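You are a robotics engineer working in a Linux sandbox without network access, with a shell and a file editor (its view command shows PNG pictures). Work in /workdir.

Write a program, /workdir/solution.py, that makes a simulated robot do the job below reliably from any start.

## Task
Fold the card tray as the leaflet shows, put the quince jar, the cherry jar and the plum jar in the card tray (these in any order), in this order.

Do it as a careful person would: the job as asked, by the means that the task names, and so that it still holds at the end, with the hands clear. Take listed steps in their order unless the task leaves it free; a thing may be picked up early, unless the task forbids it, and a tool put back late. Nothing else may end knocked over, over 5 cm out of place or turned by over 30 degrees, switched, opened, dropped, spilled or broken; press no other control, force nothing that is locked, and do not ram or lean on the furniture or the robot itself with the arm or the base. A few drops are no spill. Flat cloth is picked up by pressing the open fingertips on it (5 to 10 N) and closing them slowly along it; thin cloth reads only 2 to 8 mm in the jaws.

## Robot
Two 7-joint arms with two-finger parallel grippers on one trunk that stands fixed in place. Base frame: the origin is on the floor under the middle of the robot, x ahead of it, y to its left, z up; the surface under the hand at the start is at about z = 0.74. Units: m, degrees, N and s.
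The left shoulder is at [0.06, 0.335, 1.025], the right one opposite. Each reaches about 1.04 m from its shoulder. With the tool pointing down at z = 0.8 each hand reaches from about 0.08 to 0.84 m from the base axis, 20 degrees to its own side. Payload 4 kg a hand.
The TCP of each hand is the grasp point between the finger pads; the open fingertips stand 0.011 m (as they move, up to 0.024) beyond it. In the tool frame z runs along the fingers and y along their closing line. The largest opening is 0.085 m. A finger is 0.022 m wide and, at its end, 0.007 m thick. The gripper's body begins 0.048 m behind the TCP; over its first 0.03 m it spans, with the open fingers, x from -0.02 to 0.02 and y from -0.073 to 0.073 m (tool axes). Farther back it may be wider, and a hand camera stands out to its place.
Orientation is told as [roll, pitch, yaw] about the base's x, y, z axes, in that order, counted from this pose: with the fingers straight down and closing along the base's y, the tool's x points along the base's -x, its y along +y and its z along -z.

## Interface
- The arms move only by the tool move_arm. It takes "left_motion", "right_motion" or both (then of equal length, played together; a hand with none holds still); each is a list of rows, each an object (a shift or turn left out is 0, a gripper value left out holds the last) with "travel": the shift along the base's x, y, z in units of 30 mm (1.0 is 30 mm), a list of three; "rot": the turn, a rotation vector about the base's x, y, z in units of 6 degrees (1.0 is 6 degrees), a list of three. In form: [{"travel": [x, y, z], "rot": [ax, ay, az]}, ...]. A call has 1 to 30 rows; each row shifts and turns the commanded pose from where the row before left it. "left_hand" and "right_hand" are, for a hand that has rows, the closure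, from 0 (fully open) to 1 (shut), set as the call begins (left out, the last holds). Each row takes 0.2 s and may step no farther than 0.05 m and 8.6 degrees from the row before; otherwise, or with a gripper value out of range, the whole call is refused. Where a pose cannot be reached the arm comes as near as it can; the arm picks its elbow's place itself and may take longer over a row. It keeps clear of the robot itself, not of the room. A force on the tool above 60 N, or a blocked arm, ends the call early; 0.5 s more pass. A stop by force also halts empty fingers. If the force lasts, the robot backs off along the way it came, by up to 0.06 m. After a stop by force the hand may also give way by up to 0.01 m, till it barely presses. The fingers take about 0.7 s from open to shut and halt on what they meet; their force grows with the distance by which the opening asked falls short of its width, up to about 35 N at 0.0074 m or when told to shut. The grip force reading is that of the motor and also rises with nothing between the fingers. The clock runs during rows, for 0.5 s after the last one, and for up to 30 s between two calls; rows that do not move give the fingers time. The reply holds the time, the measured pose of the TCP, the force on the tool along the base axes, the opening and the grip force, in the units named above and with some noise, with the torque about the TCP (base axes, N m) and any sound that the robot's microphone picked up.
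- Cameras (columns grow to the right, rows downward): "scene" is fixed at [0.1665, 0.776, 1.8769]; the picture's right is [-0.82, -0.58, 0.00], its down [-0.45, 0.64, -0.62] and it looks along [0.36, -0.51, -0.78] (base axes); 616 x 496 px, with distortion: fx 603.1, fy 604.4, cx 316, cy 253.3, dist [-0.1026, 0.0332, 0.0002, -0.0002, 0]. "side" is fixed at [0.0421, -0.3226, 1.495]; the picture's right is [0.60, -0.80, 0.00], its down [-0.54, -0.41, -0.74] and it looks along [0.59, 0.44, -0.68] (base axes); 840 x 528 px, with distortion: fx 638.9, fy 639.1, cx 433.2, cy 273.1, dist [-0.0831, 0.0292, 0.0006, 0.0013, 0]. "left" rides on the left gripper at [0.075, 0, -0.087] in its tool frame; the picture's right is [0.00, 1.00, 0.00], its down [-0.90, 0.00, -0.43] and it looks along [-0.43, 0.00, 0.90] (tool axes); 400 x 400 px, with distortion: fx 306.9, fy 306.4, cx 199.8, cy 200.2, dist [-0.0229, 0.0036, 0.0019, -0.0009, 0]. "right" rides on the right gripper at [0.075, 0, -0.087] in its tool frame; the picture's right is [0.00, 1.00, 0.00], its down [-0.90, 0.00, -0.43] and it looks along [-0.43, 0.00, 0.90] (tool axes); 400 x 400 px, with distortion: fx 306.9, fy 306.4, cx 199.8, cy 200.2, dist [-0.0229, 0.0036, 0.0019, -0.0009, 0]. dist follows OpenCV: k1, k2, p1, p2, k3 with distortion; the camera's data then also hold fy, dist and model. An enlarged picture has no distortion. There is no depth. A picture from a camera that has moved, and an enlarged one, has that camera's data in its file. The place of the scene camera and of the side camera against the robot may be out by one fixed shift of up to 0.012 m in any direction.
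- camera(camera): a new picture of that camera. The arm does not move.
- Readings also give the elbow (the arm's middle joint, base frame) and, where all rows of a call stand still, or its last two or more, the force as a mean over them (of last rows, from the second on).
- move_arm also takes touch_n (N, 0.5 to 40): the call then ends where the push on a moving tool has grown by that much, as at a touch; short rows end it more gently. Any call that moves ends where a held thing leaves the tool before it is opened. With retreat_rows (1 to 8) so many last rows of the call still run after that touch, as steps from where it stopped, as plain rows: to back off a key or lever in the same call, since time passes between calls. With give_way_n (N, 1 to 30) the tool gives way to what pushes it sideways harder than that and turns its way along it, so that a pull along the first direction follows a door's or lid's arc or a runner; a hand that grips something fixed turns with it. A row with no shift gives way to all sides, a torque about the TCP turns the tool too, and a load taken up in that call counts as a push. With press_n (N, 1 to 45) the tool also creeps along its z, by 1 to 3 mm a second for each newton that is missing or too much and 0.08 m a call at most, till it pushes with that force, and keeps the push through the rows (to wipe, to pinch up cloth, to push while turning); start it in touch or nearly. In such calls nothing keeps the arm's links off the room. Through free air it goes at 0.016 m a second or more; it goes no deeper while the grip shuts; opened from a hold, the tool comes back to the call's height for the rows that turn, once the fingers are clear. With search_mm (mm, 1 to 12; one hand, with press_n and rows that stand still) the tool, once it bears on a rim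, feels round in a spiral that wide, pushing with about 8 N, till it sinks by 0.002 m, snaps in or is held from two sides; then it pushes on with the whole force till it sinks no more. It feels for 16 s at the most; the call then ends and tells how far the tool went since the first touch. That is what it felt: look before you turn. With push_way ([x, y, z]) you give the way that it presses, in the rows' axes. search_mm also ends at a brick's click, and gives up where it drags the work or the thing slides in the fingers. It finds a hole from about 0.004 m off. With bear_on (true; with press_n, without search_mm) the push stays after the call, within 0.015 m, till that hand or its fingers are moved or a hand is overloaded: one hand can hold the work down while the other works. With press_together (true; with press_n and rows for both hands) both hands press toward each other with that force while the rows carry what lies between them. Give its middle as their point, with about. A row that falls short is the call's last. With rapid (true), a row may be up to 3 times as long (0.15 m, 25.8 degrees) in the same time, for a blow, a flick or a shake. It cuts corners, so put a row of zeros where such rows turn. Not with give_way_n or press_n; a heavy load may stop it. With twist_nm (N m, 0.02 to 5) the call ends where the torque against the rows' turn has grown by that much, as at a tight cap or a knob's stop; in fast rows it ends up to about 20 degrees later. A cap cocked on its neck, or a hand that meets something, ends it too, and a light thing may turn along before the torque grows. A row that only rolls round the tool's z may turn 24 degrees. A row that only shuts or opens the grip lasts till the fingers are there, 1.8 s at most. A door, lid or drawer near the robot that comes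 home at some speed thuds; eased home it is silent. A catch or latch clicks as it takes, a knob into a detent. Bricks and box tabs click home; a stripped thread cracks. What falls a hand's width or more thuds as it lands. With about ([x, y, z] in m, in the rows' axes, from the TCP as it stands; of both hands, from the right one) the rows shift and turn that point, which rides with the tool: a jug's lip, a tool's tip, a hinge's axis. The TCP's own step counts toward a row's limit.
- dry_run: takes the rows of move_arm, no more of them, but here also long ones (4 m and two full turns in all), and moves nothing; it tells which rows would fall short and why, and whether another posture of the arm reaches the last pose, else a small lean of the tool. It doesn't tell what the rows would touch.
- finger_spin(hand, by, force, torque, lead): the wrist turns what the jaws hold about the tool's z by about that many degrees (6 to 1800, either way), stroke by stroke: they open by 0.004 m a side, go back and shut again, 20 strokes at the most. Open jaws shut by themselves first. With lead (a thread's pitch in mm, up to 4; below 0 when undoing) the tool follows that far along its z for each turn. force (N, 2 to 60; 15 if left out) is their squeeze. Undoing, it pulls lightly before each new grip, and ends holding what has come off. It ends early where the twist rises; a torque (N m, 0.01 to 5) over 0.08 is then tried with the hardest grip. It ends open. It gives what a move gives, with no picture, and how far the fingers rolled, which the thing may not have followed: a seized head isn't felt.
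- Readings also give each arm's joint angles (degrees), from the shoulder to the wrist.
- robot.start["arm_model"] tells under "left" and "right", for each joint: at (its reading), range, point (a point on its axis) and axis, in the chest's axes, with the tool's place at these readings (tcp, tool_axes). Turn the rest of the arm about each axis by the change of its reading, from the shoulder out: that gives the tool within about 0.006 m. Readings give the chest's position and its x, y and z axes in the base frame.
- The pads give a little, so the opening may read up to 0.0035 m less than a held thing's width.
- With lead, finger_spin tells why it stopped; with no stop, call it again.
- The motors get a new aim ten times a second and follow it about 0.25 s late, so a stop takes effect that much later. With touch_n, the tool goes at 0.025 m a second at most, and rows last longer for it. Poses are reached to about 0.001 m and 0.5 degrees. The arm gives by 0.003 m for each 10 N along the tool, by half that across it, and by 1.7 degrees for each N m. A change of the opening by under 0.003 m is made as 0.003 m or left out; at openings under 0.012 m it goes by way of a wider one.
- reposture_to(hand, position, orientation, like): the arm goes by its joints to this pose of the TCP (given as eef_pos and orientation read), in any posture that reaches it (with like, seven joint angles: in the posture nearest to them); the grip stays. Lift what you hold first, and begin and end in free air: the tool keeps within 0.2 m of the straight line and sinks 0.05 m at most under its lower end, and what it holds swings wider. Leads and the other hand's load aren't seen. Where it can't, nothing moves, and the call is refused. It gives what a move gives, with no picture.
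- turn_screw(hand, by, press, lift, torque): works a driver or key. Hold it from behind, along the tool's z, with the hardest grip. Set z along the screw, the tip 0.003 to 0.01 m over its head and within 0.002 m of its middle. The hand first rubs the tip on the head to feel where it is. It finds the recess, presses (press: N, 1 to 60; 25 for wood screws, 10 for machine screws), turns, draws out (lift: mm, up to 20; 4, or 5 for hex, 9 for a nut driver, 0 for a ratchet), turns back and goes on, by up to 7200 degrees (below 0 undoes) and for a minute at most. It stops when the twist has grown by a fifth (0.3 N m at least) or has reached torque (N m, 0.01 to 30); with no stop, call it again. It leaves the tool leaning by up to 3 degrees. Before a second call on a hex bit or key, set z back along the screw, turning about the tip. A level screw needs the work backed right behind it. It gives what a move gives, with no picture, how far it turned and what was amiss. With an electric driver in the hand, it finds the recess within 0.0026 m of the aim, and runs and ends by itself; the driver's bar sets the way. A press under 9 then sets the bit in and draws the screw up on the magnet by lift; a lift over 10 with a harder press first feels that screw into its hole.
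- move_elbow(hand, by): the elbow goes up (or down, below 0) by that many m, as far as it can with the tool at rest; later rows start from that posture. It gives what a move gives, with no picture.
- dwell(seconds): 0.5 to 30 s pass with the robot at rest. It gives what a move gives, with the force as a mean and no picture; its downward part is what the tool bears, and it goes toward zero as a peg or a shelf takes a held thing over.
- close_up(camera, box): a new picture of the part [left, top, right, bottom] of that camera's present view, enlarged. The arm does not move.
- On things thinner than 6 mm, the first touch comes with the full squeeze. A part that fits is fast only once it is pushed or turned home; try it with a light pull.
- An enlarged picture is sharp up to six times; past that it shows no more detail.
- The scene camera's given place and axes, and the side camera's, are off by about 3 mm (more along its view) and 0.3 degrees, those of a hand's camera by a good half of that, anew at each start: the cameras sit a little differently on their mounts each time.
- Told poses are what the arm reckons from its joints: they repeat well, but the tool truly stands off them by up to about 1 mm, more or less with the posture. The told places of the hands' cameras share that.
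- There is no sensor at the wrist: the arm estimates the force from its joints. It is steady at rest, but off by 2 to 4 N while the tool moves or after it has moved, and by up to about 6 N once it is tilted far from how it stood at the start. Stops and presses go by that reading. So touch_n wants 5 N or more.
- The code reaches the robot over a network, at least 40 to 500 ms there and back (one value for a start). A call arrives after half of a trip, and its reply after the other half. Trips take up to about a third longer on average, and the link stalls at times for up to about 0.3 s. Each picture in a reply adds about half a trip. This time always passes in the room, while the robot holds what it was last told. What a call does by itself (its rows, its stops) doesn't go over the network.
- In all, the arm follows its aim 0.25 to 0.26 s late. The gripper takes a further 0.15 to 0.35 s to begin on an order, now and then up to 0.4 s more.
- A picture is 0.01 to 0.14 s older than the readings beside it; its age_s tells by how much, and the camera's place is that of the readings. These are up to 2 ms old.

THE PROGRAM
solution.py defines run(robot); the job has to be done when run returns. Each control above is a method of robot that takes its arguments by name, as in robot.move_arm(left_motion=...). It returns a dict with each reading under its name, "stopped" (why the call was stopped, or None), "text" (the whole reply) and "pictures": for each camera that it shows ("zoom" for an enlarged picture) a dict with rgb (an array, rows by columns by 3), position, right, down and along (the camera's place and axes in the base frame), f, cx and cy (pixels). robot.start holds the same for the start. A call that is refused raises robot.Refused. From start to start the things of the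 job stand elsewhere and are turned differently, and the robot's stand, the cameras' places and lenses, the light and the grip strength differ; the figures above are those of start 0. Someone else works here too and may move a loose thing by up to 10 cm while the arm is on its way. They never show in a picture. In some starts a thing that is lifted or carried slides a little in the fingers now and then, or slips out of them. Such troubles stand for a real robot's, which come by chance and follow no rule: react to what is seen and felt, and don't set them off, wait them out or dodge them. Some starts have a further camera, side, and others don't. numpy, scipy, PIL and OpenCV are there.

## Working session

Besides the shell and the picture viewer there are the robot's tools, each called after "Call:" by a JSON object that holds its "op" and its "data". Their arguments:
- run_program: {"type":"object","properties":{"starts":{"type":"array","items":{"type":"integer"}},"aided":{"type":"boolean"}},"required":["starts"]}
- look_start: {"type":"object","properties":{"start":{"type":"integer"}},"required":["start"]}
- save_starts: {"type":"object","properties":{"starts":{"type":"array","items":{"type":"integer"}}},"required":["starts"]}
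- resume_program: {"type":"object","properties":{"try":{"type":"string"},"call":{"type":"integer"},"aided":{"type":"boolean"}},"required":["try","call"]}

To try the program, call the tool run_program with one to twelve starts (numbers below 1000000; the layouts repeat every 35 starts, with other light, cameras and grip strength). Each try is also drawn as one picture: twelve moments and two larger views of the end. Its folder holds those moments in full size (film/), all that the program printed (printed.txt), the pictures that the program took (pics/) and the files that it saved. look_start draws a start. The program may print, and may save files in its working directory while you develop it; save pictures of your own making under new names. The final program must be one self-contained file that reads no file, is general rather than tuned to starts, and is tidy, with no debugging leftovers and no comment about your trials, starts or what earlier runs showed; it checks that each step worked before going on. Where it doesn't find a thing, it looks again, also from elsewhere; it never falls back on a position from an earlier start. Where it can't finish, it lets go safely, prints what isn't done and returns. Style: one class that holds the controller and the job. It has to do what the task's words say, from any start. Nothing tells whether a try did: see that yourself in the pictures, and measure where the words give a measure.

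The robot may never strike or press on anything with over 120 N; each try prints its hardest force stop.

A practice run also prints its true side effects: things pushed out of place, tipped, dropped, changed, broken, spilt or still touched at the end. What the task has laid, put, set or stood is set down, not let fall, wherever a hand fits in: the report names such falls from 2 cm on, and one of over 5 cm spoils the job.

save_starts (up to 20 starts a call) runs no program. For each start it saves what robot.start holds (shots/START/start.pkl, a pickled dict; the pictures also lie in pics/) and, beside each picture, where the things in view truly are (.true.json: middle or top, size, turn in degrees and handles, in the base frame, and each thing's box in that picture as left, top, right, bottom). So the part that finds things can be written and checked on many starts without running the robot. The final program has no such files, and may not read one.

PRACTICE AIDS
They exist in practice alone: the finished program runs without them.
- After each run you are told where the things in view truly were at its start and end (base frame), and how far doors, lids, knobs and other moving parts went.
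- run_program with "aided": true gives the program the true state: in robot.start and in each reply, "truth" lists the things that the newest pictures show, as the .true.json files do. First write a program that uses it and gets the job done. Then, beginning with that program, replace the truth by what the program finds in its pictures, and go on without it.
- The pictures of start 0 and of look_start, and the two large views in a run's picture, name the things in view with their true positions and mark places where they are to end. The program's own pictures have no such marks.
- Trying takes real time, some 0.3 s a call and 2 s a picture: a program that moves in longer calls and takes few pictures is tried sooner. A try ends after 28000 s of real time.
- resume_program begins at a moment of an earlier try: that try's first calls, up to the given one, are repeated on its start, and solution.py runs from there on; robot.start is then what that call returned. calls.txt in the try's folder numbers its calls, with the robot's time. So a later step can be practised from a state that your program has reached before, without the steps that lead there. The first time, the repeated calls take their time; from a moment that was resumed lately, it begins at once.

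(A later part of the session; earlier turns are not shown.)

```bash
cd /workdir; cat src/30_vision.py
```

```text
    # ------------------------------------------------------------------ pictures

    def snap(self, hand):
        """A picture of the hand's camera, undistorted, with its colours as log ratios to the table's."""
        picture = self.robot.camera(camera=hand)["pictures"][hand]
        lens = np.array([[picture["f"], 0, picture["cx"]], [0, picture.get("fy", picture["f"]), picture["cy"]], [0, 0, 1]])
        rgb = np.asarray(picture["rgb"], np.float32)
        maps = cv2.initUndistortRectifyMap(lens, np.array(picture.get("dist", np.zeros(5))), None, lens,
                                           rgb.shape[1::-1], cv2.CV_32FC1)
        rgb = cv2.remap(rgb, *maps, cv2.INTER_LINEAR, borderMode=cv2.BORDER_REPLICATE)
        red, green, blue = np.moveaxis(np.log(cv2.GaussianBlur(rgb, (0, 0), 0.7) + 2), -1, 0)
        colour = np.dstack([green - red, blue - green, green])
        wood = (colour[..., 1] < -0.28) & (abs(colour[..., 0] + 0.1) < 0.2) & (green > 3.8)
        if wood.mean() > 0.03:
            self.table_colour[hand] = np.median(colour[wood], axis=0)
        colour -= self.table_colour.get(hand, [-0.12, -0.43, 5.0])
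        greyness = ndimage.uniform_filter(colour[..., 1] - 0.3 * np.maximum(colour[..., 0], 0), 3)
        known = (greyness < 0.2) & (colour[..., 0] > -0.3)
        return {"hand": hand, "lens": lens, "colour": colour,
                "position": np.array(picture["position"]) * 1000 - TABLE_TOP,
                "axes": np.array([picture["right"], picture["down"], picture["along"]]),
                "card": np.clip((colour[..., 0] - 0.12) / 0.3, 0, 1).astype(np.float32),
                "known": ndimage.minimum_filter(known, 3).astype(np.float32)}

    @staticmethod
    def camera(view, state):
        """The camera's place and axes, corrected for how it sits on its mount."""
        mount = np.array([state["mount", view["hand"], index] for index in range(6)])
        axes = Rotation.from_rotvec(mount[3:], degrees=True).as_matrix() @ view["axes"]
        return view["position"] + mount[:3] @ view["axes"], axes

    def project(self, view, points):
        position, axes = self.camera(view, self.state)
        rays = (points - position) @ axes.T @ view["lens"].T
        return rays[..., :2] / np.maximum(rays[..., 2:], 1)

    def top_view(self, view, image, height=0.0, grid=MAP):
        """An image of this view, redrawn on a level grid of places at that height."""
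        pixels = self.project(view, np.dstack([grid, np.full(grid.shape[:2], height)]))
        return cv2.remap(image.astype(np.float32), pixels.astype(np.float32), None, cv2.INTER_LINEAR)

    @staticmethod
    def unhidden(view):
        """Where the hand's own shut fingers leave the picture free."""
        down, right = np.indices(view["card"].shape) / len(view["card"])
        return (down < 0.55) | ((down < 0.73) & (abs(right - 0.5) > 0.16))

    # ------------------------------------------------------------------ the model of the blank

    @staticmethod
    def blank_panels():
        """Each panel's flat outline, its cut edges, and its hinges from the outermost inward."""
        panels = []

        def add(outline, cuts, hinges, mirror):
            rim = np.array(outline, float)
            strips = []
            for index in cuts:
                start, end = rim[index], rim[(index + 1) % len(rim)]
                marks = np.linspace(start, end, int(np.linalg.norm(end - start) / 15) + 2)
                for a, b in zip(marks, marks[1:]):
                    strips.append([[*a, -1], [*b, -1], [*b, 1], [*a, 1]])
            slab = np.array([[*corner, face] for corner in rim for face in (-1, 1)])
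            thickness = [1, 1, CARD / 2]
            panels.append({"slab": slab * thickness, "strips": np.reshape(strips, (-1, 4, 3)) * thickness,
                           "low": rim.min(0), "high": rim.max(0), "hinges": hinges, "mirror": (*mirror, 1, 1)})

        def band(half, start, end, taper=0.0):
            return [(half, start), (half - taper, end), (taper - half, end), (-half, start)]

        add(band(WALL_CREASE, -OUTER_CREASE, OUTER_CREASE), [], [], (1, 1))
        for across in (NEAR, FAR):
            wall, edge = (0, WALL_CREASE, ("wall", across)), WALL_CREASE + WALL_HEIGHT
            add([(edge, -EAR_CREASE), (edge, EAR_CREASE), (WALL_CREASE, EAR_CREASE), (WALL_CREASE, -EAR_CREASE)],
                [0], [wall], (across, 1))
            for hand, side in SIDE.items():
                add(EAR_OUTLINE, range(4), [(1, EAR_CREASE, ("ear", hand, across)), wall], (across, side))
        for hand, side in SIDE.items():
            chain = [(1, INNER_CREASE, ("inner", hand)), (1, TOP_CREASE, ("top", hand)), (1, OUTER_CREASE, ("outer", hand))]
            add(band(67.5, OUTER_CREASE, TOP_CREASE), [0, 2], chain[2:], (1, side))
            add(band(63.7, TOP_CREASE, INNER_CREASE), [0, 2], chain[1:], (1, side))
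            add(band(63.7, INNER_CREASE, FLAP_END, 2.7), [0, 1, 2], chain, (1, side))
        return panels

    def place_panels(self, state):
        """For each panel the matrix that takes its flat coordinates to the table's."""
        floor = np.eye(4)
        floor[:3, :3], floor[:3, 3] = turn("z", state["yaw"]), (state["x"], state["y"], CARD / 2)
        matrices = []
        for panel in self.panels:
            matrix = np.eye(4)
            for axis, crease, name in panel["hinges"]:
                c, s = cos_sin(state[name])
                hinge = np.eye(4)
                hinge[axis, [axis, 2, 3]], hinge[2, [axis, 2, 3]] = (c, -s, crease * (1 - c)), (s, c, -crease * s)
                matrix = hinge @ matrix
            matrices.append(floor * panel["mirror"] @ matrix)
        return matrices

    def visible_strips(self, view, state):
        """For each panel, which pieces of its brown cut edges this view sees."""
        matrices = self.place_panels(state)
        inverses = np.linalg.inv(matrices)
        eyes = inverses @ np.r_[self.camera(view, state)[0], 1]
        low, high = (np.array([panel[key] for panel in self.panels])[:, None] for key in ("low", "high"))
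        shown = []
        for index, panel in enumerate(self.panels):
            middles, run = panel["strips"].mean(1), panel["strips"][:, 1] - panel["strips"][:, 0]
            facing = np.cross(eyes[index, :3] - middles, run)[:, 2] > 0
            points = np.c_[middles, np.ones(len(middles))] @ np.swapaxes(inverses @ matrices[index], 1, 2)
            sight = eyes[:, None] - points
            share = -points[..., 2:3] / (sight[..., 2:3] + 1e-9)
            hits = points[..., :2] + share * sight[..., :2]
            hidden = ((hits > low) & (hits < high) & (share > 0.003) & (share < 1)).all(-1)
            shown.append(facing & ~np.delete(hidden, index, 0).any(0))
        return shown

    def draw(self, view, state, shown, shrink):
        """How much of each pixel of the shrunk picture the card's green faces would cover."""
        position, axes = self.camera(view, state)
        size = np.array(view["card"].shape) // shrink
        canvas = np.zeros(size * 3, np.uint8)
        strips = []
        for panel, matrix, seen in zip(self.panels, self.place_panels(state), shown):
            points = np.vstack([panel["slab"], panel["strips"][seen].reshape(-1, 3)])
            rays = (points @ matrix[:3, :3].T + matrix[:3, 3] - position) @ axes.T @ view["lens"].T
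            pixels = (rays[:, :2] / np.maximum(rays[:, 2:], 20) + 0.5) * 3 / shrink - 0.5
            pixels = np.round(pixels * 16).astype(np.int32)
            cv2.fillConvexPoly(canvas, cv2.convexHull(pixels[:len(panel["slab"])]), 255, shift=4)
            strips.extend(pixels[len(panel["slab"]):].reshape(-1, 4, 2))
        for strip in strips:
            cv2.fillConvexPoly(canvas, strip, 0, shift=4)
        return cv2.resize(canvas, size[::-1], interpolation=cv2.INTER_AREA).astype(np.float32) / 255

    def mismatch(self, views, state, shrink, shown=None):
        """The blurred differences between model and pictures, as one vector."""
        parts = []
        for index, view in enumerate(views):
            if shrink not in view:
                view[shrink] = [cv2.resize(image, None, fx=1 / shrink, fy=1 / shrink, interpolation=cv2.INTER_AREA)
                                for image in (view["known"], view["known"] * view["card"])]
            known, card = view[shrink]
            drawn = self.draw(view, state, shown[index] if shown else self.visible_strips(view, state), shrink)
            parts.append(cv2.GaussianBlur(drawn * known - card, (0, 0), 1.3)[::2, ::2].ravel() * 2.5)
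        return np.concatenate(parts)

    def scan(self, views, name, values, shrink=2):
        """Set one number of the state to the best of these values; without evidence it stays."""
        values = np.r_[self.state[name], values]
        costs = np.array([np.sum(self.mismatch(views, {**self.state, name: value}, shrink) ** 2) for value in values])
        self.state[name] = values[np.argmin(costs + 0.2 * abs(values - values[0]))]

    def refine(self, views, spreads, shrinks=(4, 2, 1)):
        """Fit the named numbers of the state to the pictures, each held by its expected spread."""
        names = list(spreads)
        units = np.array([0.25 if name == "yaw" or (name[0] == "mount" and name[2] > 2) else 1.2 for name in names])
        weights = 1 / np.array([spreads[name] for name in names], float) ** 2
        expected = np.array([self.state[name] for name in names])
        values = expected.copy()

        def state_at(numbers):
            return {**self.state, **dict(zip(names, numbers))}

        for shrink in shrinks:
            steps = units * shrink
            for _ in range(8):
                shown = [self.visible_strips(view, state_at(values)) for view in views]
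                error = self.mismatch(views, state_at(values), shrink, shown)
                slopes = np.array([self.mismatch(views, state_at(values + change), shrink, shown) - error
                                   for change in np.diag(steps)]) / steps[:, None]
                change = -np.linalg.solve(slopes @ slopes.T + np.diag(weights), slopes @ error + weights * (values - expected))
                trials = [values + change * share for share in (0, 0.5, 1, 2, 4)]
                costs = [np.sum(self.mismatch(views, state_at(trial), shrink, shown) ** 2)
                         + weights @ (trial - expected) ** 2 for trial in trials]
                values, last = trials[np.argmin(costs)], values
                if np.max(abs(values - last) / steps) < 0.25:
                    break
        self.state = state_at(values)

    def agreement(self, views):
        """The share of the model's visible area that the pictures show as card."""
        covered = found = 0.0
        for view in views:
            drawn = self.draw(view, self.state, self.visible_strips(view, self.state), 1)
            core = ndimage.minimum_filter(drawn, 5) * view["known"]
            covered, found = covered + core.sum(), found + (core * view["card"]).sum()
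        return found / max(covered, 3000)

    def locate_blank(self, views):
        """Search the whole table for the blank, in the shape that it is known to have."""
        evidence = sum(self.top_view(view, (2 * view["card"] - 1) * view["known"]) for view in views)
        evidence = np.clip(evidence, -1, 1)[::3, ::3]
        best = -np.inf
        for yaw in range(-60, 61, 3):
            outline = np.zeros((101, 101), np.float32)
            for panel, matrix in zip(self.panels, self.place_panels({**self.state, "x": 0, "y": 0, "yaw": yaw})):
                corners = (panel["slab"] @ matrix[:3, :3].T + matrix[:3, 3])[:, 1::-1] / (3 * MAP_CELL) + 50
                cv2.fillConvexPoly(outline, cv2.convexHull(np.round(corners).astype(np.int32)), 1)
            score = cv2.filter2D(evidence, -1, outline, borderType=cv2.BORDER_CONSTANT)
            if score.max() > best:
                best = score.max()
                x, y = MAP[::3, ::3][np.unravel_index(score.argmax(), score.shape)]
                found = {"x": x, "y": y, "yaw": float(yaw)}
        self.state.update(found)

    def fit_tray(self, views, changed=None):
        """Update the tray's place and creases; changed maps the creases just worked to their ranges."""
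        changed = changed or {}
        spreads = {"x": 20, "y": 20, "yaw": 5}
        spreads.update({name: 3 for name, angle in self.state.items()
                        if name[0] in ("wall", "ear", "outer", "top", "inner") and abs(angle) > 5})
        spreads.update({name: 12 for name in changed})
        before = dict(self.state)
        for lost in (False, True):
            if lost:
                self.state = before
                self.locate_blank(views)
            for name, (low, high) in [*changed.items()] * 2:
                self.refine(views, {"x": 20, "y": 20, "yaw": 5}, (4,))
                self.scan(views, name, np.arange(low, high + 1, 4.0))
            self.refine(views, spreads)
            if self.agreement(views) > 0.96:
                return True
        self.state = before
        return False

    # ------------------------------------------------------------------ jars and table

    def spot_jar(self, name, views):
        """Where the round lid of this jar shows best, at the height of a standing jar."""
        reach = int(LID_RADIUS * 1.4 / MAP_CELL)
        radius = np.hypot(*np.mgrid[-reach:reach + 1, -reach:reach + 1]) * MAP_CELL
        disc = np.clip((LID_RADIUS - radius) / MAP_CELL + 0.5, 0, 1)
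        ring = np.clip((LID_RADIUS * 1.35 - radius) / MAP_CELL, 0, 1) - disc
        kernel = (disc / disc.sum() - 0.6 * ring / ring.sum()).astype(np.float32)
        sightings = []
        for view in views:
            tinted = self.tinted(name, view)
            if tinted.sum() < 200:
                continue
            brightness = view["colour"][..., 2]
            lid = tinted * np.clip((brightness - np.percentile(brightness[tinted], 75)) / 0.15 + 2, 0, 1)
            score = cv2.GaussianBlur(cv2.filter2D(self.top_view(view, lid, JAR_HEIGHT), -1, kernel), (0, 0), 1)
            if score.max() > 0.7:
                peak = np.maximum(score - (score.max() - 0.06), 0)
                sightings.append((score.max(), np.tensordot(peak, MAP, 2) / peak.sum()))
        return max(sightings, key=lambda sighting: sighting[0])[1] if sightings else None

    @staticmethod
    def tinted(name, view):
        """The pixels that have this jar's colour."""
        green, blue = view["colour"][..., 0], view["colour"][..., 1]
        tests = {"quince": (green < -0.2) & (blue < 0.1), "cherry": (green < -0.45) & (blue >= 0.1) & (blue < 0.7),
                 "plum": (green < 0.02) & (blue > 0.65)}
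        return ndimage.binary_opening(tests[name], np.ones((5, 5)))

    def note_jars(self, views):
        for name in LID_TINTS:
            place = self.spot_jar(name, views)
            if place is not None:
                self.jars[name] = place

    def map_table(self, views):
        """Find the table's front edge, its bare top, and how far each place is from tall things."""
        bare, seen = np.zeros((2, *MAP.shape[:2]), bool)
        for view in views:
            wood = (abs(view["colour"][..., 0]) < 0.14) & (view["colour"][..., 1] < 0.15)
            bare |= self.top_view(view, ndimage.median_filter(wood, 3)) > 0.5
            seen |= self.top_view(view, self.unhidden(view)) > 0.99
        bare = ndimage.binary_opening(bare, np.ones((5, 5)))
        fronts = np.argmax(bare, axis=0)
        watched = bare.any(0) & seen[np.maximum(fronts - 4, 0), np.arange(len(fronts))]
        if watched.sum() < 50:
            return False
        self.table_edge = MAP[int(np.percentile(fronts[watched], 25)), 0, 0]
        loose = self.on_blank(MAP, self.frame(), 15)
        for place in self.jars.values():
            loose |= np.linalg.norm(MAP - place, axis=-1) < 2 * JAR_RADIUS
        self.bare = bare | loose
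        tall = seen & ~self.bare & (MAP[..., 0] > self.table_edge + 10)
        tall = ndimage.binary_opening(tall, np.ones((15, 15)))
        self.clearance = ndimage.distance_transform_edt(~tall) * MAP_CELL
        return True

    def room_at(self, places):
        """The distance from these places to the nearest tall thing or side of the table."""
        cells = np.clip(np.round((places[..., :2] - MAP[0, 0]) / MAP_CELL), 0, np.array(MAP.shape[:2]) - 1).astype(int)
        return self.clearance[cells[..., 0], cells[..., 1]]

    def frame(self):
        return np.array([self.state["x"], self.state["y"], self.state["yaw"]])

    @staticmethod
    def in_frame(places, frame):
        """Places as distances (across, along) from the middle of a tray that lies so."""
        return (places - frame[:2]) @ turn("z", frame[2])[:2, :2]

    def on_blank(self, places, frame, margin):
        across, along = np.moveaxis(abs(self.in_frame(places, frame)) - margin, -1, 0)
        return ((across < WALL_CREASE + WALL_HEIGHT) & (along < TOP_CREASE)) | ((across < 68) & (along < FLAP_END))

    def upright(self, hand, x, y, height, yaw=0.0):
        """The shut hand pointing down at a place of the base frame, turned to its roomy side."""
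        return self.tip_at((x, y, height), turn("z", SIDE[hand] * yaw) @ TOOL_DOWN)

    def survey(self):
        """Look the table over from above until its edge, the blank and all jars are found."""
        rounds = [[(390, 170, 0), (590, 170, 90), (590, 410, 90)],
                  [(620, 300, 20), (600, 110, 0), (440, 450, 60)],
                  [(450, 280, 30), (470, 170, 90), (640, 520, 70)]]
        views, self.jars = [], {}
        self.rise(*SIDE)
        for stations in rounds:
            for x, y, yaw in stations:
                self.move({hand: [self.upright(hand, x, side * y, 320, yaw)] for hand, side in SIDE.items()},
                          widths=dict.fromkeys(SIDE, 0))
                views += [self.snap(hand) for hand in SIDE]
            self.note_jars(views)
            if self.fit_tray(views) and len(self.jars) == len(LID_TINTS) and self.map_table(views):
                self.lost = False
                return
        raise RuntimeError("the table's edge, the blank or a jar is not to be found")

    def calibrate(self):
        """Learn how the cameras sit on their mounts from views of the flat blank at two turns."""
        views = []
        for across, along, height, yaw in ((-90, 150, 270, 0), (0, 170, 200, 90), (-60, 150, 170, 20)):
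            self.move({hand: [self.tool(hand, across, along, height, yaw=yaw)] for hand in SIDE},
                      widths=dict.fromkeys(SIDE, 0))
            views += [self.snap(hand) for hand in SIDE]
        if not self.fit_tray(views):
            raise RuntimeError("the blank is not where it was seen")
        spreads = {("mount", hand, index): 2.0 if index < 3 else 0.2 for hand in SIDE for index in range(6)}
        self.refine(views, {"x": 20, "y": 20, "yaw": 5, **spreads}, (2, 1))
        self.calibrated = True

    def look(self, hand, changed=None):
        """Fit the tray to views of this hand's end of it, with further views if they don't match."""
        views = []
        self.rise(hand)
        for stations in (((0, 140, 220, 90), (-70, 180, 270, 0)), ((-30, 250, 310, 45), (-130, 140, 310, 0))):
            for across, along, height, yaw in stations:
                self.go(hand, self.tool(hand, across, along, height, yaw=yaw), width=0)
                views.append(self.snap(hand))
            if self.fit_tray(views, changed):
                self.note_jars(views)
                self.settle(hand)
                return
        raise RuntimeError("the tray is not where it was, or not in the shape it should have")
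```

```bash
cd /workdir; cat src/40_fold.py
```

```text
    # ------------------------------------------------------------------ working on the tray

    def tool(self, hand, across, along, height, lean=0.0, yaw=0.0, width=0.0, offset=0.0):
        """The pose with the fingertips at this place of the tray; the wrist leans to the hand's end."""
        side, axes = SIDE[hand], turn("z", self.state["yaw"])
        point = axes @ [across, side * along, height] + [self.state["x"], self.state["y"], 0]
        return self.tip_at(point, axes @ turn("x", -side * lean) @ turn("z", side * yaw) @ TOOL_DOWN, width, side * offset)

    def pushing(self, hand, pose, across=0.0, along=0.0, down=0.0, width=0.0):
        """The command for pushing from this pose with a force given in the tray's axes."""
        return self.loaded(hand, pose, turn("z", self.state["yaw"]) @ [across, SIDE[hand] * along, -down], width)

    def rise(self, *hands, height=150.0):
        """Let go of any hold slowly and lift these hands straight up, clear of tray and jars."""
        for hand in hands:
            if hand in self.holds:
                position, rotation = self.holds.pop(hand)
                self.go(hand, (position, rotation), (position + [0, 0, 25], rotation), step=5)
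            position, rotation = self.aim[hand]
            missing = height - (position + rotation[:, 2] * self.finger_length(0))[2]
            if missing > 1:
                self.go(hand, (position + [0, 0, missing], rotation), step=30)

    def stand_by(self, hand):
        self.rise(hand)
        self.go(hand, self.tool(hand, -40, 220, 170), width=0)

    def hold(self, hand, across, along, lean, height=CARD, force=35.0):
        """Pin the card to the table with the shut fingers."""
        def spot(above):
            return self.tool(hand, across, along, height + above + 7 * cos_sin(lean)[1], lean)

        self.rise(hand)
        self.go(hand, spot(140 - height), spot(90 - height), width=0)
        self.settle(hand)
        if self.go(hand, spot(8), step=8, touch=10):
            raise RuntimeError("something is in the way of the hand that is to hold the card")
        self.holds[hand] = spot(0)
        self.go(hand, spot(0), self.pushing(hand, spot(0), down=force), step=5, pause=1)
        if self.force(hand)[2] < force / 2:
            raise RuntimeError("the hand that is to hold the card has not met it")

    def hold_floor(self, hand):
        """Hold the tray by its floor, so that the other hand can work at its own end."""
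        if hand not in self.holds:
            self.stand_by(OTHER[hand])
            self.hold(hand, 0, 35, 10)

    def work_frame(self):
        """Where the blank is folded: square to the table's edge, and within reach of both hands."""
        return np.array([self.table_edge + WORK_FROM_EDGE, WORK_ASIDE, 0.0])

    def slide_blank(self):
        """Press on both ends of the flat blank and slide it to where it is folded."""
        start, goal = self.frame(), self.work_frame()

        def grips(share, height, down=0.0):
            x, y, yaw = start + (goal - start) * share
            poses = {hand: self.upright(hand, *(turn("z", yaw) @ [0, side * 165, 0] + [x, y, height]), yaw=20)
                     for hand, side in SIDE.items()}
            return {hand: self.loaded(hand, pose, (0, 0, -down)) for hand, pose in poses.items()}

        def follow(stations, **options):
            return self.move({hand: [station[hand] for station in stations] for hand in SIDE}, **options)

        follow([grips(0, 150), grips(0, 90)], widths=dict.fromkeys(SIDE, 0))
        self.settle(*SIDE)
        if follow([grips(0, 12)], step=8, touch=10):
            raise RuntimeError("something lies on the blank")
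        follow([grips(0, CARD, 8)], step=4, pause=1)
        count = int(max(np.linalg.norm((goal - start)[:2]) / 6, abs(start[2]) / 2, 2))
        follow([grips(share, CARD, 8) for share in np.linspace(0, 1, count)], step=10, pause=1)
        follow([grips(1, 15)], step=5)
        self.state.update(zip(("x", "y", "yaw"), goal))
        self.rise(*SIDE)

    def break_wall_crease(self, hand, wall):
        """Give a flat long wall its first bend: pin it, and lever the rest of the blank up by its edge."""
        helper, side = OTHER[hand], -wall
        self.stand_by(hand)
        self.hold(helper, wall * 100, 25, 30)
        self.look(hand)
        c, s = cos_sin(max(self.state["wall", side], 0))
        run, lift = 2 * WALL_CREASE + WALL_HEIGHT * c, WALL_HEIGHT * s
        radius, rest = np.hypot(run, lift), np.degrees(np.arctan2(lift, run))
        flat = lift < 6
        squeeze = 12 if flat else 7

        def finger(distance, height):
            return self.tool(hand, side * (distance - WALL_CREASE + 11), 20, height)

        def arc(angle, force=squeeze, down=0.0, gap=0.0):
            c, s = cos_sin(angle + rest)
            raising = 2.2 * min(1, angle / 15)
            pose = finger((radius - 0.5 + gap) * c, radius * s - max(0, lift - 6))
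            return self.pushing(hand, pose, wall * (force * c + raising * s), 0, force * s - raising * c + down)

        self.go(hand, finger(run + 7, 130), finger(run + 7, 10))
        if flat:
            self.go(hand, self.pushing(hand, finger(run + 4, 0), down=3), step=4)
        brace = self.pushing(helper, self.holds[helper], side * squeeze * 0.4, 0, 35)
        self.move({hand: [arc(0, down=3 * flat)], helper: [brace]}, step=4, pause=1)
        self.go(hand, *map(arc, np.r_[np.linspace(0, 15, 11), np.linspace(17, 48, 14), np.linspace(48, 20, 15)]), step=10)
        self.move({hand: [arc(20, 0, gap=15)], helper: [self.pushing(helper, self.holds[helper], down=20)]}, step=5)
        self.go(hand, finger(run + 20, 130))
        self.rise(helper)
        self.stand_by(helper)
        self.state["wall", wall] = 20.0
        self.look(hand, {("wall", wall): (0, 50), ("wall", side): (0, 60)})

    def raise_wall(self, hand, wall):
        """Push a long wall up and far over, so that it springs back to about upright."""
        rest, most = self.state["wall", wall], 133

        def finger(distance, height):
            return self.tool(hand, wall * (WALL_CREASE + distance + 11), 20, height)

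        def push(angle, share=1.0):
            c, s = cos_sin(angle)
            if angle < 90:
                pose = finger(WALL_HEIGHT * c + 1.5 * s, max(4, WALL_HEIGHT * s - 13))
                return self.pushing(hand, pose, -wall * share * 390 / (WALL_HEIGHT * s + 20 * c))
            return self.pushing(hand, finger(50 * c + 1.5 * s, 1.5 + 50 * s), -wall * 7 * s * share, 0, -7 * c * share)

        c, s = cos_sin(rest)
        outside = WALL_HEIGHT * c + 10
        self.go(hand, finger(outside, 130), finger(outside, max(4, WALL_HEIGHT * s - 13)))
        self.go(hand, *map(push, np.arange(rest, most + 1, (most - rest) / 20)), step=8, pause=16)
        self.go(hand, *(push(angle, (angle - 85) / (most - 85)) for angle in np.linspace(most, 85, 9)),
                finger(14, 52), finger(28, 52), step=6)
        self.go(hand, finger(32, 130))
        self.state["wall", wall] = 73.0

    def fold_ear(self, hand, wall):
        """Sweep an ear round with the side of the shut fingers, far past square."""
        def sweep(angle, height=35.0, gap=0.0):
            c, s = cos_sin(angle)
            across = WALL_CREASE - 44 * s + (1.5 + gap) * c + 11 * np.clip(4 * c, -1, 1)
            along = EAR_CREASE + 44 * c + (1.5 + gap) * s + 12.5 * np.clip(4 * s, -1, 1)
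            return self.tool(hand, wall * across, along, height)

        rest = max(self.state["ear", hand, wall] - 10, 0)
        gap = 12 + 30 * cos_sin(min(self.state["wall", wall], 90))[0]
        self.go(hand, sweep(rest, 130, gap), sweep(rest, gap=gap))
        self.go(hand, *map(sweep, np.linspace(rest, 142, 18)), step=10, pause=18)
        self.go(hand, *map(sweep, np.linspace(142, 80, 10)), sweep(75, gap=5), sweep(65, gap=12), step=6)
        self.go(hand, sweep(65, 130, 12))
        self.state["ear", hand, wall] = 74.0

    def curl_flap(self, hand):
        """Bend the flat end flap's last panel up by its tab, so that a finger fits under it."""
        def finger(along, height):
            return self.tool(hand, 34, along + 7, height)

        def arc(angle, force=12.0, down=0.0, gap=0.0):
            c, s = cos_sin(angle)
            raising = 2.2 * min(1, angle / 30)
            pose = finger(190 + (66.5 + gap) * c, (66.5 + gap) * s)
            return self.pushing(hand, pose, 0, -force * c - raising * s, force * s - raising * c + down)

        self.go(hand, finger(268, 130), finger(265, 10))
        self.go(hand, self.pushing(hand, finger(261, 0), down=3), arc(0, down=3), step=4, pause=2)
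        self.go(hand, *map(arc, np.linspace(0, 60, 15)), step=7, pause=10)
        self.go(hand, arc(60, 3), arc(40, 0, gap=3), arc(30, 0, gap=20), step=8)
        self.state["inner", hand] = 25.0
        self.look(hand, {("inner", hand): (0, 60)})

    def finger_edge(self, hand, along, height, lean=0.0):
        """The pose with the inner edge of the shut fingertips at this place over the tray's axis."""
        return self.tool(hand, 0, along, height, lean, offset=-7)

    def behind_flap(self, hand, angle, radius=None, lean=None, gap=0.0):
        """The pose with the fingertips behind the end flap, at this bearing from its root."""
        radius = np.interp(angle, [5, 45, 110], [111, 105, 102]) if radius is None else radius
        lean = np.interp(angle, [40, 110], [35, 5]) if lean is None else lean
        c, s = cos_sin(angle)
        return self.finger_edge(hand, OUTER_CREASE + radius * c + gap, CARD / 2 + radius * s, lean)

    def get_behind_flap(self, hand):
        """Come in low from outside, under the flap's curled end; returns the bearing reached."""
        bearing = max(self.state["outer", hand] - 15, 5)
        along = OUTER_CREASE + 111 * cos_sin(bearing)[0] + 26
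        height = CARD / 2 + 111 * cos_sin(bearing)[1]
        self.go(hand, self.finger_edge(hand, along + 5, 150, 20), self.finger_edge(hand, along + 5, height + 25, 35))
        self.go(hand, self.finger_edge(hand, along, height, 35), self.behind_flap(hand, bearing), step=7)
        return bearing

    def raise_flap(self, hand):
        """Swing the end flap up against the ears; it springs back to about half way."""
        bearing = self.get_behind_flap(hand)
        self.go(hand, *(self.behind_flap(hand, angle) for angle in np.linspace(bearing, 116, 20)), step=12, pause=15)
        self.go(hand, *(self.behind_flap(hand, angle) for angle in np.linspace(116, 60, 11)),
                self.behind_flap(hand, 55, gap=25), step=12)
        self.state["outer", hand] = 48.0
        self.look(hand, {("outer", hand): (0, 80), ("inner", hand): (0, 60)})

    def draw_walls_in(self, hand):
        """Press on both ears at this end and draw them together, which stands the long walls upright."""
        def on_ears(along, height, width=FULL_OPEN):
            return self.tool(hand, 0, along, height, yaw=90, width=width)

        self.rise(hand, height=170)
        self.go(hand, on_ears(100, 170), on_ears(100, 90), width=FULL_OPEN)
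        self.settle(hand)
        self.go(hand, on_ears(131, 82), step=15)
        self.go(hand, self.pushing(hand, on_ears(131, 67), down=8, width=FULL_OPEN),
                self.pushing(hand, on_ears(121, 67), along=-2, down=10, width=FULL_OPEN), step=4)
        for width in (72, 60, 50):
            pose = on_ears(121, np.interp(width, [48, FULL_OPEN], [59, 67]), width)
            self.go(hand, self.pushing(hand, pose, down=12, width=width), width=width, pause=2)
        self.go(hand, self.pushing(hand, on_ears(121, 59, 50), down=24, width=50), step=3)
        self.holds[hand] = on_ears(121, 62, 50)

    def leave_ears(self, hand):
        position, rotation = self.holds.pop(hand)
        self.go(hand, (position, rotation), (position + [0, 0, 12], rotation), step=4)
        self.go(hand, self.tool(hand, 0, 95, 90, yaw=90), self.tool(hand, 0, 95, 170, yaw=90), step=20)

    def break_top_crease(self, hand):
        """Stand the flap up against the ears and bend its narrow top strip over them."""
        bearing = self.get_behind_flap(hand)
        self.go(hand, *(self.behind_flap(hand, angle) for angle in np.linspace(bearing, 90, 11)), step=15)
        self.go(hand, self.behind_flap(hand, 88, 92, 10), self.behind_flap(hand, 86, 80, 5),
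                self.behind_flap(hand, 93, 80, 0), step=6, pause=1)
        for angle in np.linspace(15, 62, 5):
            (c, s), force = cos_sin(angle), min(8, angle / 4)
            pose = self.finger_edge(hand, 122.2 - 17.5 * s, 64.4 + 17.5 * c)
            self.go(hand, self.pushing(hand, pose, 0, -force * c, force * s), step=3)
        for along, height, inward, down in ((109, 70, 5, 12), (108, 68, 4, 15), (108, 66.5, 3, 18), (108, 65.8, 1, 24)):
            pose = self.pushing(hand, self.finger_edge(hand, along, height), 0, -inward, down)
            self.go(hand, pose, step=3, pause=15 * (down > 20))
        self.go(hand, *(self.finger_edge(hand, *place) for place in ((108, 68), (112, 74), (135, 78), (175, 75), (190, 110))),
                step=6)
        self.state.update({("outer", hand): 50.0, ("top", hand): 55.0, ("inner", hand): 27.0})
        self.look(hand, {("outer", hand): (20, 80), ("inner", hand): (0, 80)})

    def roll_end(self, hand):
        """Take the flap between the fingers and pinch it shut low down, so that its tabs reach their slots."""
        def outer_pad(along, height, lean=0.0, width=54.0):
            return self.tool(hand, 0, along, height, lean, width=width, offset=width / 2)

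        self.go(hand, outer_pad(205, 150, 30), outer_pad(205, 95, 30), width=54, pause=2)
        self.go(hand, *(outer_pad(*place) for place in ((182, 68, 30), (168, 48, 30), (152, 51, 30), (138, 53, 30), (125, 54, 30),
                                                        (124, 51, 20), (124, 48, 10), (124, 45, 0))), step=8)
        for width, height in ((51, 30), (45, 22), (38, 15), (30, 10), (24, 9), (19, 9), (15, 9), (11, 9), (8, 9)):
            lean = -4 * (width < 35)
            self.go(hand, outer_pad(125 - 38 * cos_sin(lean)[1], height, lean, width), width=width, step=3, pause=2)
        shut = self.opening(hand) < 14
        for width in (14, 26, 50):
            self.go(hand, outer_pad(127 + 0.2 * width, 9, 0, width), width=width, pause=2)
        self.go(hand, outer_pad(140, 60, 0, 50), outer_pad(150, 150, 0, 50), step=15)
        if shut:
            self.state.update({(part, hand): 90.0 for part in ("outer", "top", "inner")})
            self.state.update({("ear", hand, wall): 90.0 for wall in (NEAR, FAR)})
            self.state.update({("wall", wall): 88.0 for wall in (NEAR, FAR)})
        return shut

    def press_end(self, hand):
        """Press on a rolled end, which drives its tabs home, and keep holding the tray there."""
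        self.hold(hand, 0, 119, 0, height=66, force=28)
```

```bash
cd /workdir; cat src/50_jars.py src/60_job.py; cat dev/wrap.py dev/build.sh dev/full.py; cat lg
```

```text
    # ------------------------------------------------------------------ jars

    def spare_reach(self, hand, tcp, rotation):
        """How much farther the arm could stretch in this pose."""
        shoulder = (np.array(self.robot.start["arm_model"][hand]["point"][1]) + self.reply["chest position"]) * 1000
        wrist = tcp - rotation[:, 2] * (WRIST_TO_TIP - self.finger_length(0))
        return WRIST_REACH - np.linalg.norm(wrist + TABLE_TOP - shoulder, axis=-1)

    def grasp_margin(self, hand, name, place, rotation):
        """The least room, to things around and to the end of the arm's reach, for taking a jar so."""
        tcp = np.r_[place, GRIP_HEIGHT]
        outline = tcp + HAND_OUTLINE @ rotation.T
        margins = [self.room_at(outline).min() - 10, self.spare_reach(hand, tcp, rotation),
                   self.spare_reach(hand, tcp - 100 * rotation[:, 2], rotation)]
        low = outline[outline[:, 2] < JAR_HEIGHT + 10, :2]
        for other, there in self.jars.items():
            if other != name:
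                margins.append(np.linalg.norm(low - there, axis=1).min() - JAR_RADIUS - 8)
        return min(margins)

    def choose_grasp(self, hand, name, place):
        """The tool's turn for taking a jar: upright if that fits, else leaning toward the robot."""
        choices = []
        for lean in (0, 12, 24, 34):
            for yaw in (60, 90, 30, 10):
                rotation = turn("z", SIDE[hand] * yaw) @ turn("y", -lean) @ TOOL_DOWN
                choices.append((min(self.grasp_margin(hand, name, place, rotation), 10) - 0.05 * lean, rotation))
        return max(choices, key=lambda choice: choice[0])[1]

    def hand_for(self, place):
        return "left" if place[1] > self.state["y"] / 2 else "right"

    def in_the_way(self, places, margin=0.0):
        """Whether jars at these places would hinder the sliding or the folding of the blank."""
        start, goal = self.frame(), self.frame() if self.blank_placed() else self.work_frame()
        across, along = np.moveaxis(abs(self.in_frame(places, goal)) - margin, -1, 0)
        hinders = ((across < 68) & (along < 405)) | ((across < 200) & (along < 275))
        for share in np.linspace(0, 1, 12):
            hinders |= self.on_blank(places, start + (goal - start) * share, JAR_RADIUS + 8 + margin)
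        return hinders

    def parking_place(self, hand, name):
        """The nearest free and handy place on the table that this jar can go to in a straight line."""
        start, places = self.jars[name], MAP[::4, ::4].reshape(-1, 2)
        tcps = np.c_[places, np.full(len(places), GRIP_HEIGHT + 100)]
        good = (ndimage.binary_erosion(self.bare, np.ones((45, 45)))[::4, ::4].ravel() & ~self.in_the_way(places, 15)
                & (self.room_at(places) > 85) & (self.spare_reach(hand, tcps, TOOL_DOWN) > 15)
                & (SIDE[hand] * (places[:, 1] - self.state["y"]) > 0))
        places = places[good]
        if not len(places):
            raise RuntimeError(f"there is no free place for the {name} jar")
        ways = start + (places - start) * np.linspace(0, 1, 25)[:, None, None]
        costs = np.linalg.norm(places - start, axis=1)
        costs += 20 * np.maximum(min(self.room_at(start), 75) - self.room_at(ways).min(0), 0)
        blocked = np.zeros(len(places), bool)
        for other, there in self.jars.items():
            if other != name:
                gaps = np.linalg.norm(ways - there, axis=-1)
                costs += 1000 * (gaps[-1] < 105)
                blocked |= gaps.min(0) < min(gaps[0, 0] - 3, 92)
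        best = np.argmin(costs + 150 * blocked)
        return places[best], blocked[best]

    def take_jar(self, hand, name):
        """Find the jar again from just above it, and close the fingers on it."""
        self.rise(hand)
        for _ in range(5):
            place = self.jars[name]
            rotation = self.choose_grasp(hand, name, place)
            tcp, back = np.r_[place, GRIP_HEIGHT], -rotation[:, 2]
            self.go(hand, (tcp + 120 * back, rotation), (tcp + 85 * back, rotation), width=FULL_OPEN, pause=1)
            self.settle(hand)
            seen = self.spot_jar(name, [self.snap(hand)])
            if seen is None:
                raise RuntimeError(f"the {name} jar is not where it was")
            self.jars[name] = seen
            if np.linalg.norm(seen - place) < 12:
                break
            if self.hand_for(seen) != hand:
                raise RuntimeError(f"the {name} jar has been moved out of this hand's reach")
        tcp = np.r_[self.jars[name], GRIP_HEIGHT]
        self.go(hand, (tcp + 60 * back, rotation))
        if self.go(hand, (tcp, rotation), step=8, touch=10):
            raise RuntimeError(f"the fingers met something on their way to the {name} jar")
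        self.go(hand, width=0, pause=5)
        if abs(self.opening(hand) - 2 * JAR_RADIUS) > 6:
            raise RuntimeError(f"the fingers have not closed on the {name} jar")
        self.carrying = hand

    def carry(self, hand, *waypoints, **options):
        touched = self.go(hand, *waypoints, **{"step": 20, **options})
        if self.opening(hand) < 2 * JAR_RADIUS - 10:
            raise RuntimeError("the jar has slipped out of the fingers")
        return touched

    def let_go(self, hand, width=FULL_OPEN):
        self.carrying = None
        self.go(hand, width=width, pause=4)
        position, rotation = self.aim[hand]
        self.go(hand, (position - 60 * rotation[:, 2], rotation), step=12)
        self.rise(hand)

    def park_jar(self, name):
        """Stand a jar aside, where it is out of the way and easy to take again."""
        hand = self.hand_for(self.jars[name])
        if hand in self.holds or OTHER[hand] not in self.holds:
            self.stand_by(OTHER[hand])
        self.take_jar(hand, name)
        place, blocked = self.parking_place(hand, name)
        tcp, rotation = self.aim[hand]
        lift = JAR_HEIGHT + 20 if blocked else 22
        self.carry(hand, (tcp + [0, 0, lift], rotation), (np.r_[place, GRIP_HEIGHT + lift], rotation))
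        self.carry(hand, (np.r_[place, GRIP_HEIGHT - 6], rotation), step=4, touch=7)
        self.let_go(hand)
        self.jars[name] = place
        seen = self.spot_jar(name, [self.snap(hand)])
        if seen is None:
            raise RuntimeError(f"the {name} jar does not stand where it was put")
        self.jars[name] = seen

    def in_tray(self, name):
        across, along = abs(self.in_frame(self.jars[name], self.frame()))
        return across < WALL_CREASE - JAR_RADIUS + 5 and along < 115 - JAR_RADIUS + 5

    def free_berth(self, name):
        """How far along the tray this jar goes: the jars keep the order in which they stand."""
        alongs = {other: self.in_frame(place, self.frame())[1] for other, place in self.jars.items()}
        berths = [-JAR_PITCH, 0.0, JAR_PITCH]
        for other in filter(self.in_tray, self.jars):
            berths.remove(min(berths, key=lambda berth: abs(berth - alongs[other])))
        waiting = sorted((other for other in self.jars if not self.in_tray(other)), key=alongs.get)
        return berths[waiting.index(name)]

    def load_jar(self, name):
        """Lift a jar over the wall and set it down on the tray's floor."""
        hand = self.hand_for(self.jars[name])
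        if self.choose_grasp(hand, name, self.jars[name])[2, 2] > -0.99:
            return self.park_jar(name)
        self.stand_by(OTHER[hand])
        berth = self.free_berth(name)

        def over_berth(height):
            return self.tool(hand, 0, SIDE[hand] * berth, GRIP_HEIGHT + height - self.finger_length(0), yaw=90)

        self.take_jar(hand, name)
        tcp, rotation = self.aim[hand]
        lift = JAR_HEIGHT + 22
        self.carry(hand, (tcp + [0, 0, lift], rotation), over_berth(lift))
        self.carry(hand, over_berth(CARD - 6), step=4, touch=7)
        if self.pose(hand)[0][2] > GRIP_HEIGHT + 35:
            raise RuntimeError(f"the {name} jar met something on its way into the tray")
        self.let_go(hand, 72)
        del self.jars[name]
        self.look(hand)
        self.note_jars([self.snap(hand)])
        if name not in self.jars:
            raise RuntimeError(f"the {name} jar does not stand where it was put")

    # ------------------------------------------------------------------ the job

    def blank_placed(self):
        if max(self.state["wall", NEAR], self.state["wall", FAR]) > 8:
            return True
        return np.all(abs(self.frame() - self.work_frame()) < [10, 15, 4])

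    def place_blank(self):
        if not self.calibrated:
            self.calibrate()
        if not self.blank_placed():
            self.slide_blank()
            self.stand_by("right")
            self.look("left")

    def raise_walls(self, hand):
        self.hold_floor(OTHER[hand])
        self.look(hand)
        for wall in (FAR, NEAR):
            if self.state["wall", wall] < 62:
                self.raise_wall(hand, wall)
        self.look(hand, {("wall", wall): (0, 100) for wall in (NEAR, FAR)})

    def fold_ears(self, hand):
        self.take_over(hand)
        for wall in (NEAR, FAR):
            if self.state["ear", hand, wall] < 60:
                self.fold_ear(hand, wall)
        self.look(hand, {("ear", hand, wall): (0, 100) for wall in (NEAR, FAR)})

    def take_over(self, hand):
        """Have the other hand hold the floor, and look where that leaves the tray."""
        if OTHER[hand] not in self.holds:
            self.hold_floor(OTHER[hand])
            self.look(hand)

    def lift_end(self, hand):
        self.take_over(hand)
        if self.state["inner", hand] < 14:
            self.curl_flap(hand)
        if self.state["inner", hand] >= 14:
            self.raise_flap(hand)

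    def lock_end(self, hand):
        """Roll one end over its ears and drive its tabs into the floor."""
        helper = OTHER[hand]
        first = helper not in self.locked
        if first:
            self.stand_by(hand)
            self.look(helper)
            self.draw_walls_in(helper)
            self.look(hand, {("wall", wall): (60, 100) for wall in (NEAR, FAR)})
        else:
            if helper not in self.holds:
                self.stand_by(hand)
                self.press_end(helper)
            self.look(hand)
        if self.state["top", hand] + self.state["inner", hand] < 60:
            self.break_top_crease(hand)
        self.heard = ""
        if not self.roll_end(hand):
            raise RuntimeError(f"the {hand} end did not close between the fingers")
        self.look(hand, {("outer", hand): (40, 90)})
        if self.state["outer", hand] < 84:
            raise RuntimeError(f"the {hand} end has sprung open")
        self.press_end(hand)
        if "click" in self.heard:
            self.locked.add(hand)
        if first:
            self.leave_ears(helper)

    def next_step(self):
        """The first thing that is not done yet, as (what it is, method, arguments); None at the end."""
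        state = self.state
        if self.lost:
            return "look the table over", self.survey, ()
        if len(self.locked) < 2:
            for name in sorted(self.jars, key=lambda name: -abs(self.jars[name][1] - state["y"])):
                if self.in_the_way(self.jars[name]):
                    return f"move the {name} jar aside", self.park_jar, (name,)
            if not (self.calibrated and self.blank_placed()):
                return "slide the blank into place", self.place_blank, ()
            for wall, word in ((FAR, "far"), (NEAR, "near")):
                if state["wall", wall] < 9:
                    return f"crease the {word} wall", self.break_wall_crease, ("left", wall)
            if min(state["wall", NEAR], state["wall", FAR]) < 62:
                return "raise the long walls", self.raise_walls, ("left",)
            for hand in ("left", "right"):
                if min(state["ear", hand, NEAR], state["ear", hand, FAR]) < 60:
                    return f"fold the {hand} ears in", self.fold_ears, (hand,)
            for hand in ("right", "left"):
                if state["outer", hand] < 30:
                    return f"raise the {hand} end wall", self.lift_end, (hand,)
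            for hand in ("left", "right"):
                if hand not in self.locked:
                    return f"roll and lock the {hand} end", self.lock_end, (hand,)
        waiting = [name for name in self.jars if not self.in_tray(name)]
        if waiting:
            name = min(waiting, key=lambda name: abs(self.free_berth(name)))
            return f"put the {name} jar in the tray", self.load_jar, (name,)
        return None

    def withdraw(self):
        """Get both hands off whatever they touch."""
        self.rise(*SIDE, height=200)

    def run(self):
        tries = {}
        while (step := self.next_step()) is not None:
            words, method, arguments = step
            tries[words] = tries.get(words, 0) + 1
            if tries[words] > 2:
                print("Not done, nor anything after it:", words)
                break
            try:
                method(*arguments)
            except (RuntimeError, self.robot.Refused) as trouble:
                print(f"Could not {words}: {trouble}")
                break
        self.withdraw()


def run(robot):
    TrayJob(robot).run()


# ======================= practice wrapper
import pickle, time, sys
np.set_printoptions(precision=1, suppress=True, linewidth=250)
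def log(*a):
    with open('log.txt','a') as f: print(*a,file=f)
ORDER=[('wall',-1),('wall',1),('ear','left',-1),('ear','left',1),('ear','right',-1),('ear','right',1),('outer','left'),('top','left'),('inner','left'),('outer','right'),('top','right'),('inner','right')]
ABB=dict(zip(ORDER,'NW FW LNE LFE RNE RFE LO LT LI RO RT RI'.split()))
class Spy:
    def __init__(s,robot,job): s._r=robot; s._j=job; s.start=robot.start; s.Refused=robot.Refused; s.n=0
    def __getattr__(s,k):
        f=getattr(s._r,k)
        def g(**a):
            r=f(**a); s.n+=1; s._j.note(r)
            if k=='camera': s._j.shots.append((a['camera'],dict(r['pictures'][a['camera']])))
            return r
        return g
class DevJob(TrayJob):
    def __init__(s,robot):
        s.T={}; s.fresh=set(); s.shots=[]; s.t0=time.time()
        TrayJob.__init__(s,Spy(robot,s)); s.note(robot.start)
    def note(s,r):
        t=r.get('truth')
        if t:
            if isinstance(t,dict): t=t['things']
            s.fresh={x['name'] for x in t}; s.T.update({x['name']:x for x in t})
    def truth(s):
        T=s.T
        if 'card tray' not in T: return {}
        t=T['card tray']; flip=t['yaw']>0
        o={'x':t['centre'][0]*1000,'y':t['centre'][1]*1000,'yaw':t['yaw']%180-90,'z':t['centre'][2]*1000-740,'tilt':t['tilt']}
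        W={-1:'back' if flip else 'front',1:'front' if flip else 'back'}; H={h:OTHER[h] if flip else h for h in SIDE}
        for k in ORDER:
            n='card tray '+(f'{W[k[1]]} wall' if k[0]=='wall' else f'{H[k[1]]} {W[k[2]]} ear' if k[0]=='ear' else H[k[1]]+{'outer':' outer wall','top':' wall top','inner':' inner wall'}[k[0]])
            if n in T: o[k]=T[n]['now']; o['fresh',k]=n in s.fresh
        for j in LID_TINTS:
            if j+' jar' in T: o[j]=np.array(T[j+' jar']['centre'])*1000-TABLE_TOP; o['tilt',j]=T[j+' jar']['tilt']
        return o
    def tline(s):
        t=s.truth()
        if not t: return ''
        return ' '.join(f"{ABB[k]}={t[k]:.0f}"+('' if t['fresh',k] else '?') for k in ORDER if k in t and abs(t[k])>1)+f" |{t['x']-s.state['x']:.0f},{t['y']-s.state['y']:.0f},{t['z']:.0f} a{t['yaw']-s.state['yaw']:.0f}"+(f" t{t['tilt']}" if t['tilt'] else '')
    def send(s,routes,widths,touch):
        f=sys._getframe(1)
        while f.f_code.co_name in('send','move','go','carry','follow'): f=f.f_back
        try: return TrayJob.send(s,routes,widths,touch)
        finally:
            r=s.reply; F=turn('z',s.state['yaw']); o=f"[{s.robot.n}] {f.f_code.co_name} "
            for h in routes:
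                tip=(s.fingertip(h)-[s.state['x'],s.state['y'],0])@F
                o+=f"{h[0].upper()}({tip[0]:.0f},{tip[1]:.0f},{tip[2]:.1f}) F({','.join('%.0f'%x for x in s.force(h)@F)}) "+(f"w{s.opening(h):.0f} " if s.opening(h)>1.5 else '')
            extra=[l for l in r['text'].split('\n') if not l.startswith(('left_','right_','time_s','chest','left joints','right joints','stopped in'))]
            log(o,s.tline(),(r['stopped'] or '').split(';')[0].replace('the force on the tool changed by as much as was asked','touch').replace('the held thing left the tool','LEFT').replace('stopped in ',''),*extra)
    def fit_tray(s,views,changed=None):
        before=dict(s.state); t=time.time(); ok=TrayJob.fit_tray(s,views,changed); T=s.truth()
        with open('fits.pkl','ab') as f: pickle.dump((s.robot.n,s.shots[-len(views):],before,changed,T,dict(s.state)),f)
        o=f"FIT {ok} ag{s.agreement(views):.3f} {time.time()-t:.1f}s {s.frame()} "
        if T: o+=f"err({s.state['x']-T['x']:.1f},{s.state['y']-T['y']:.1f},{s.state['yaw']-T['yaw']:.1f}) "
        log(o+' '.join(f"{ABB[k]}={s.state[k]:.0f}"+(f"/{T[k]:.0f}" if k in T and abs(T[k]-s.state[k])>2.5 else '') for k in ORDER if abs(s.state[k])>1 or abs(T.get(k,0))>2.5))
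        return ok
    def spot_jar(s,name,views):
        p=TrayJob.spot_jar(s,name,views); T=s.truth()
        if p is not None and name in T and np.linalg.norm(p-T[name][:2])>3: log('JARERR',name,p,T[name])
        return p
    def next_step(s):
        st=TrayJob.next_step(s); T=s.truth()
        with open('state.pkl','ab') as f: pickle.dump((s.robot.n,st and st[0],{k:v for k,v in s.__dict__.items() if k in KEEP}),f)
        log('STEP',s.robot.n,f"t={s.reply['time_s']:.0f}/{time.time()-s.t0:.0f}",st and st[0],'edge',s.table_edge,' '.join(f"{j[0]}{p}".replace('. ',' ') for j,p in s.jars.items()),*[f'{j} TILT {T["tilt",j]}' for j in LID_TINTS if T.get(('tilt',j))])
        return st
    def calibrate(s):
        TrayJob.calibrate(s); T=s.truth()
        log('CAL',*[np.round([s.state['mount',h,i]*(10 if i>2 else 1) for i in range(6)],1) for h in SIDE],T and (round(s.state['x']-T['x'],1),round(s.state['y']-T['y'],1)))
KEEP='aim holds table_colour state jars locked lost calibrated table_edge clearance bare carrying T'.split()
#!/bin/bash
# build.sh [wrapper.py]  -> solution.py
cd /workdir; cat src/[0-9]*.py > solution.py
[ -n "$1" ] && cat dev/wrap.py dev/$1 >> solution.py
python3 -m py_compile solution.py
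def run(robot):
    DevJob(robot).run()
#!/bin/bash
# lg RUN [grep-regex] [sed range]
for D in /workdir/runs/$1*/; do echo "## $(basename $D)"; grep -E "${2:-.}" ${D}log.txt | sed -E "s/ +/ /g; s/\[ /[/g; s/-0([,) ])/0\1/g" | cut -c1-${W:-200} | sed -n "${3:-1,\$}p"; done
```

```bash
cd /workdir; dev/build.sh full.py; wc -l solution.py
```

```text
1163 solution.py
```

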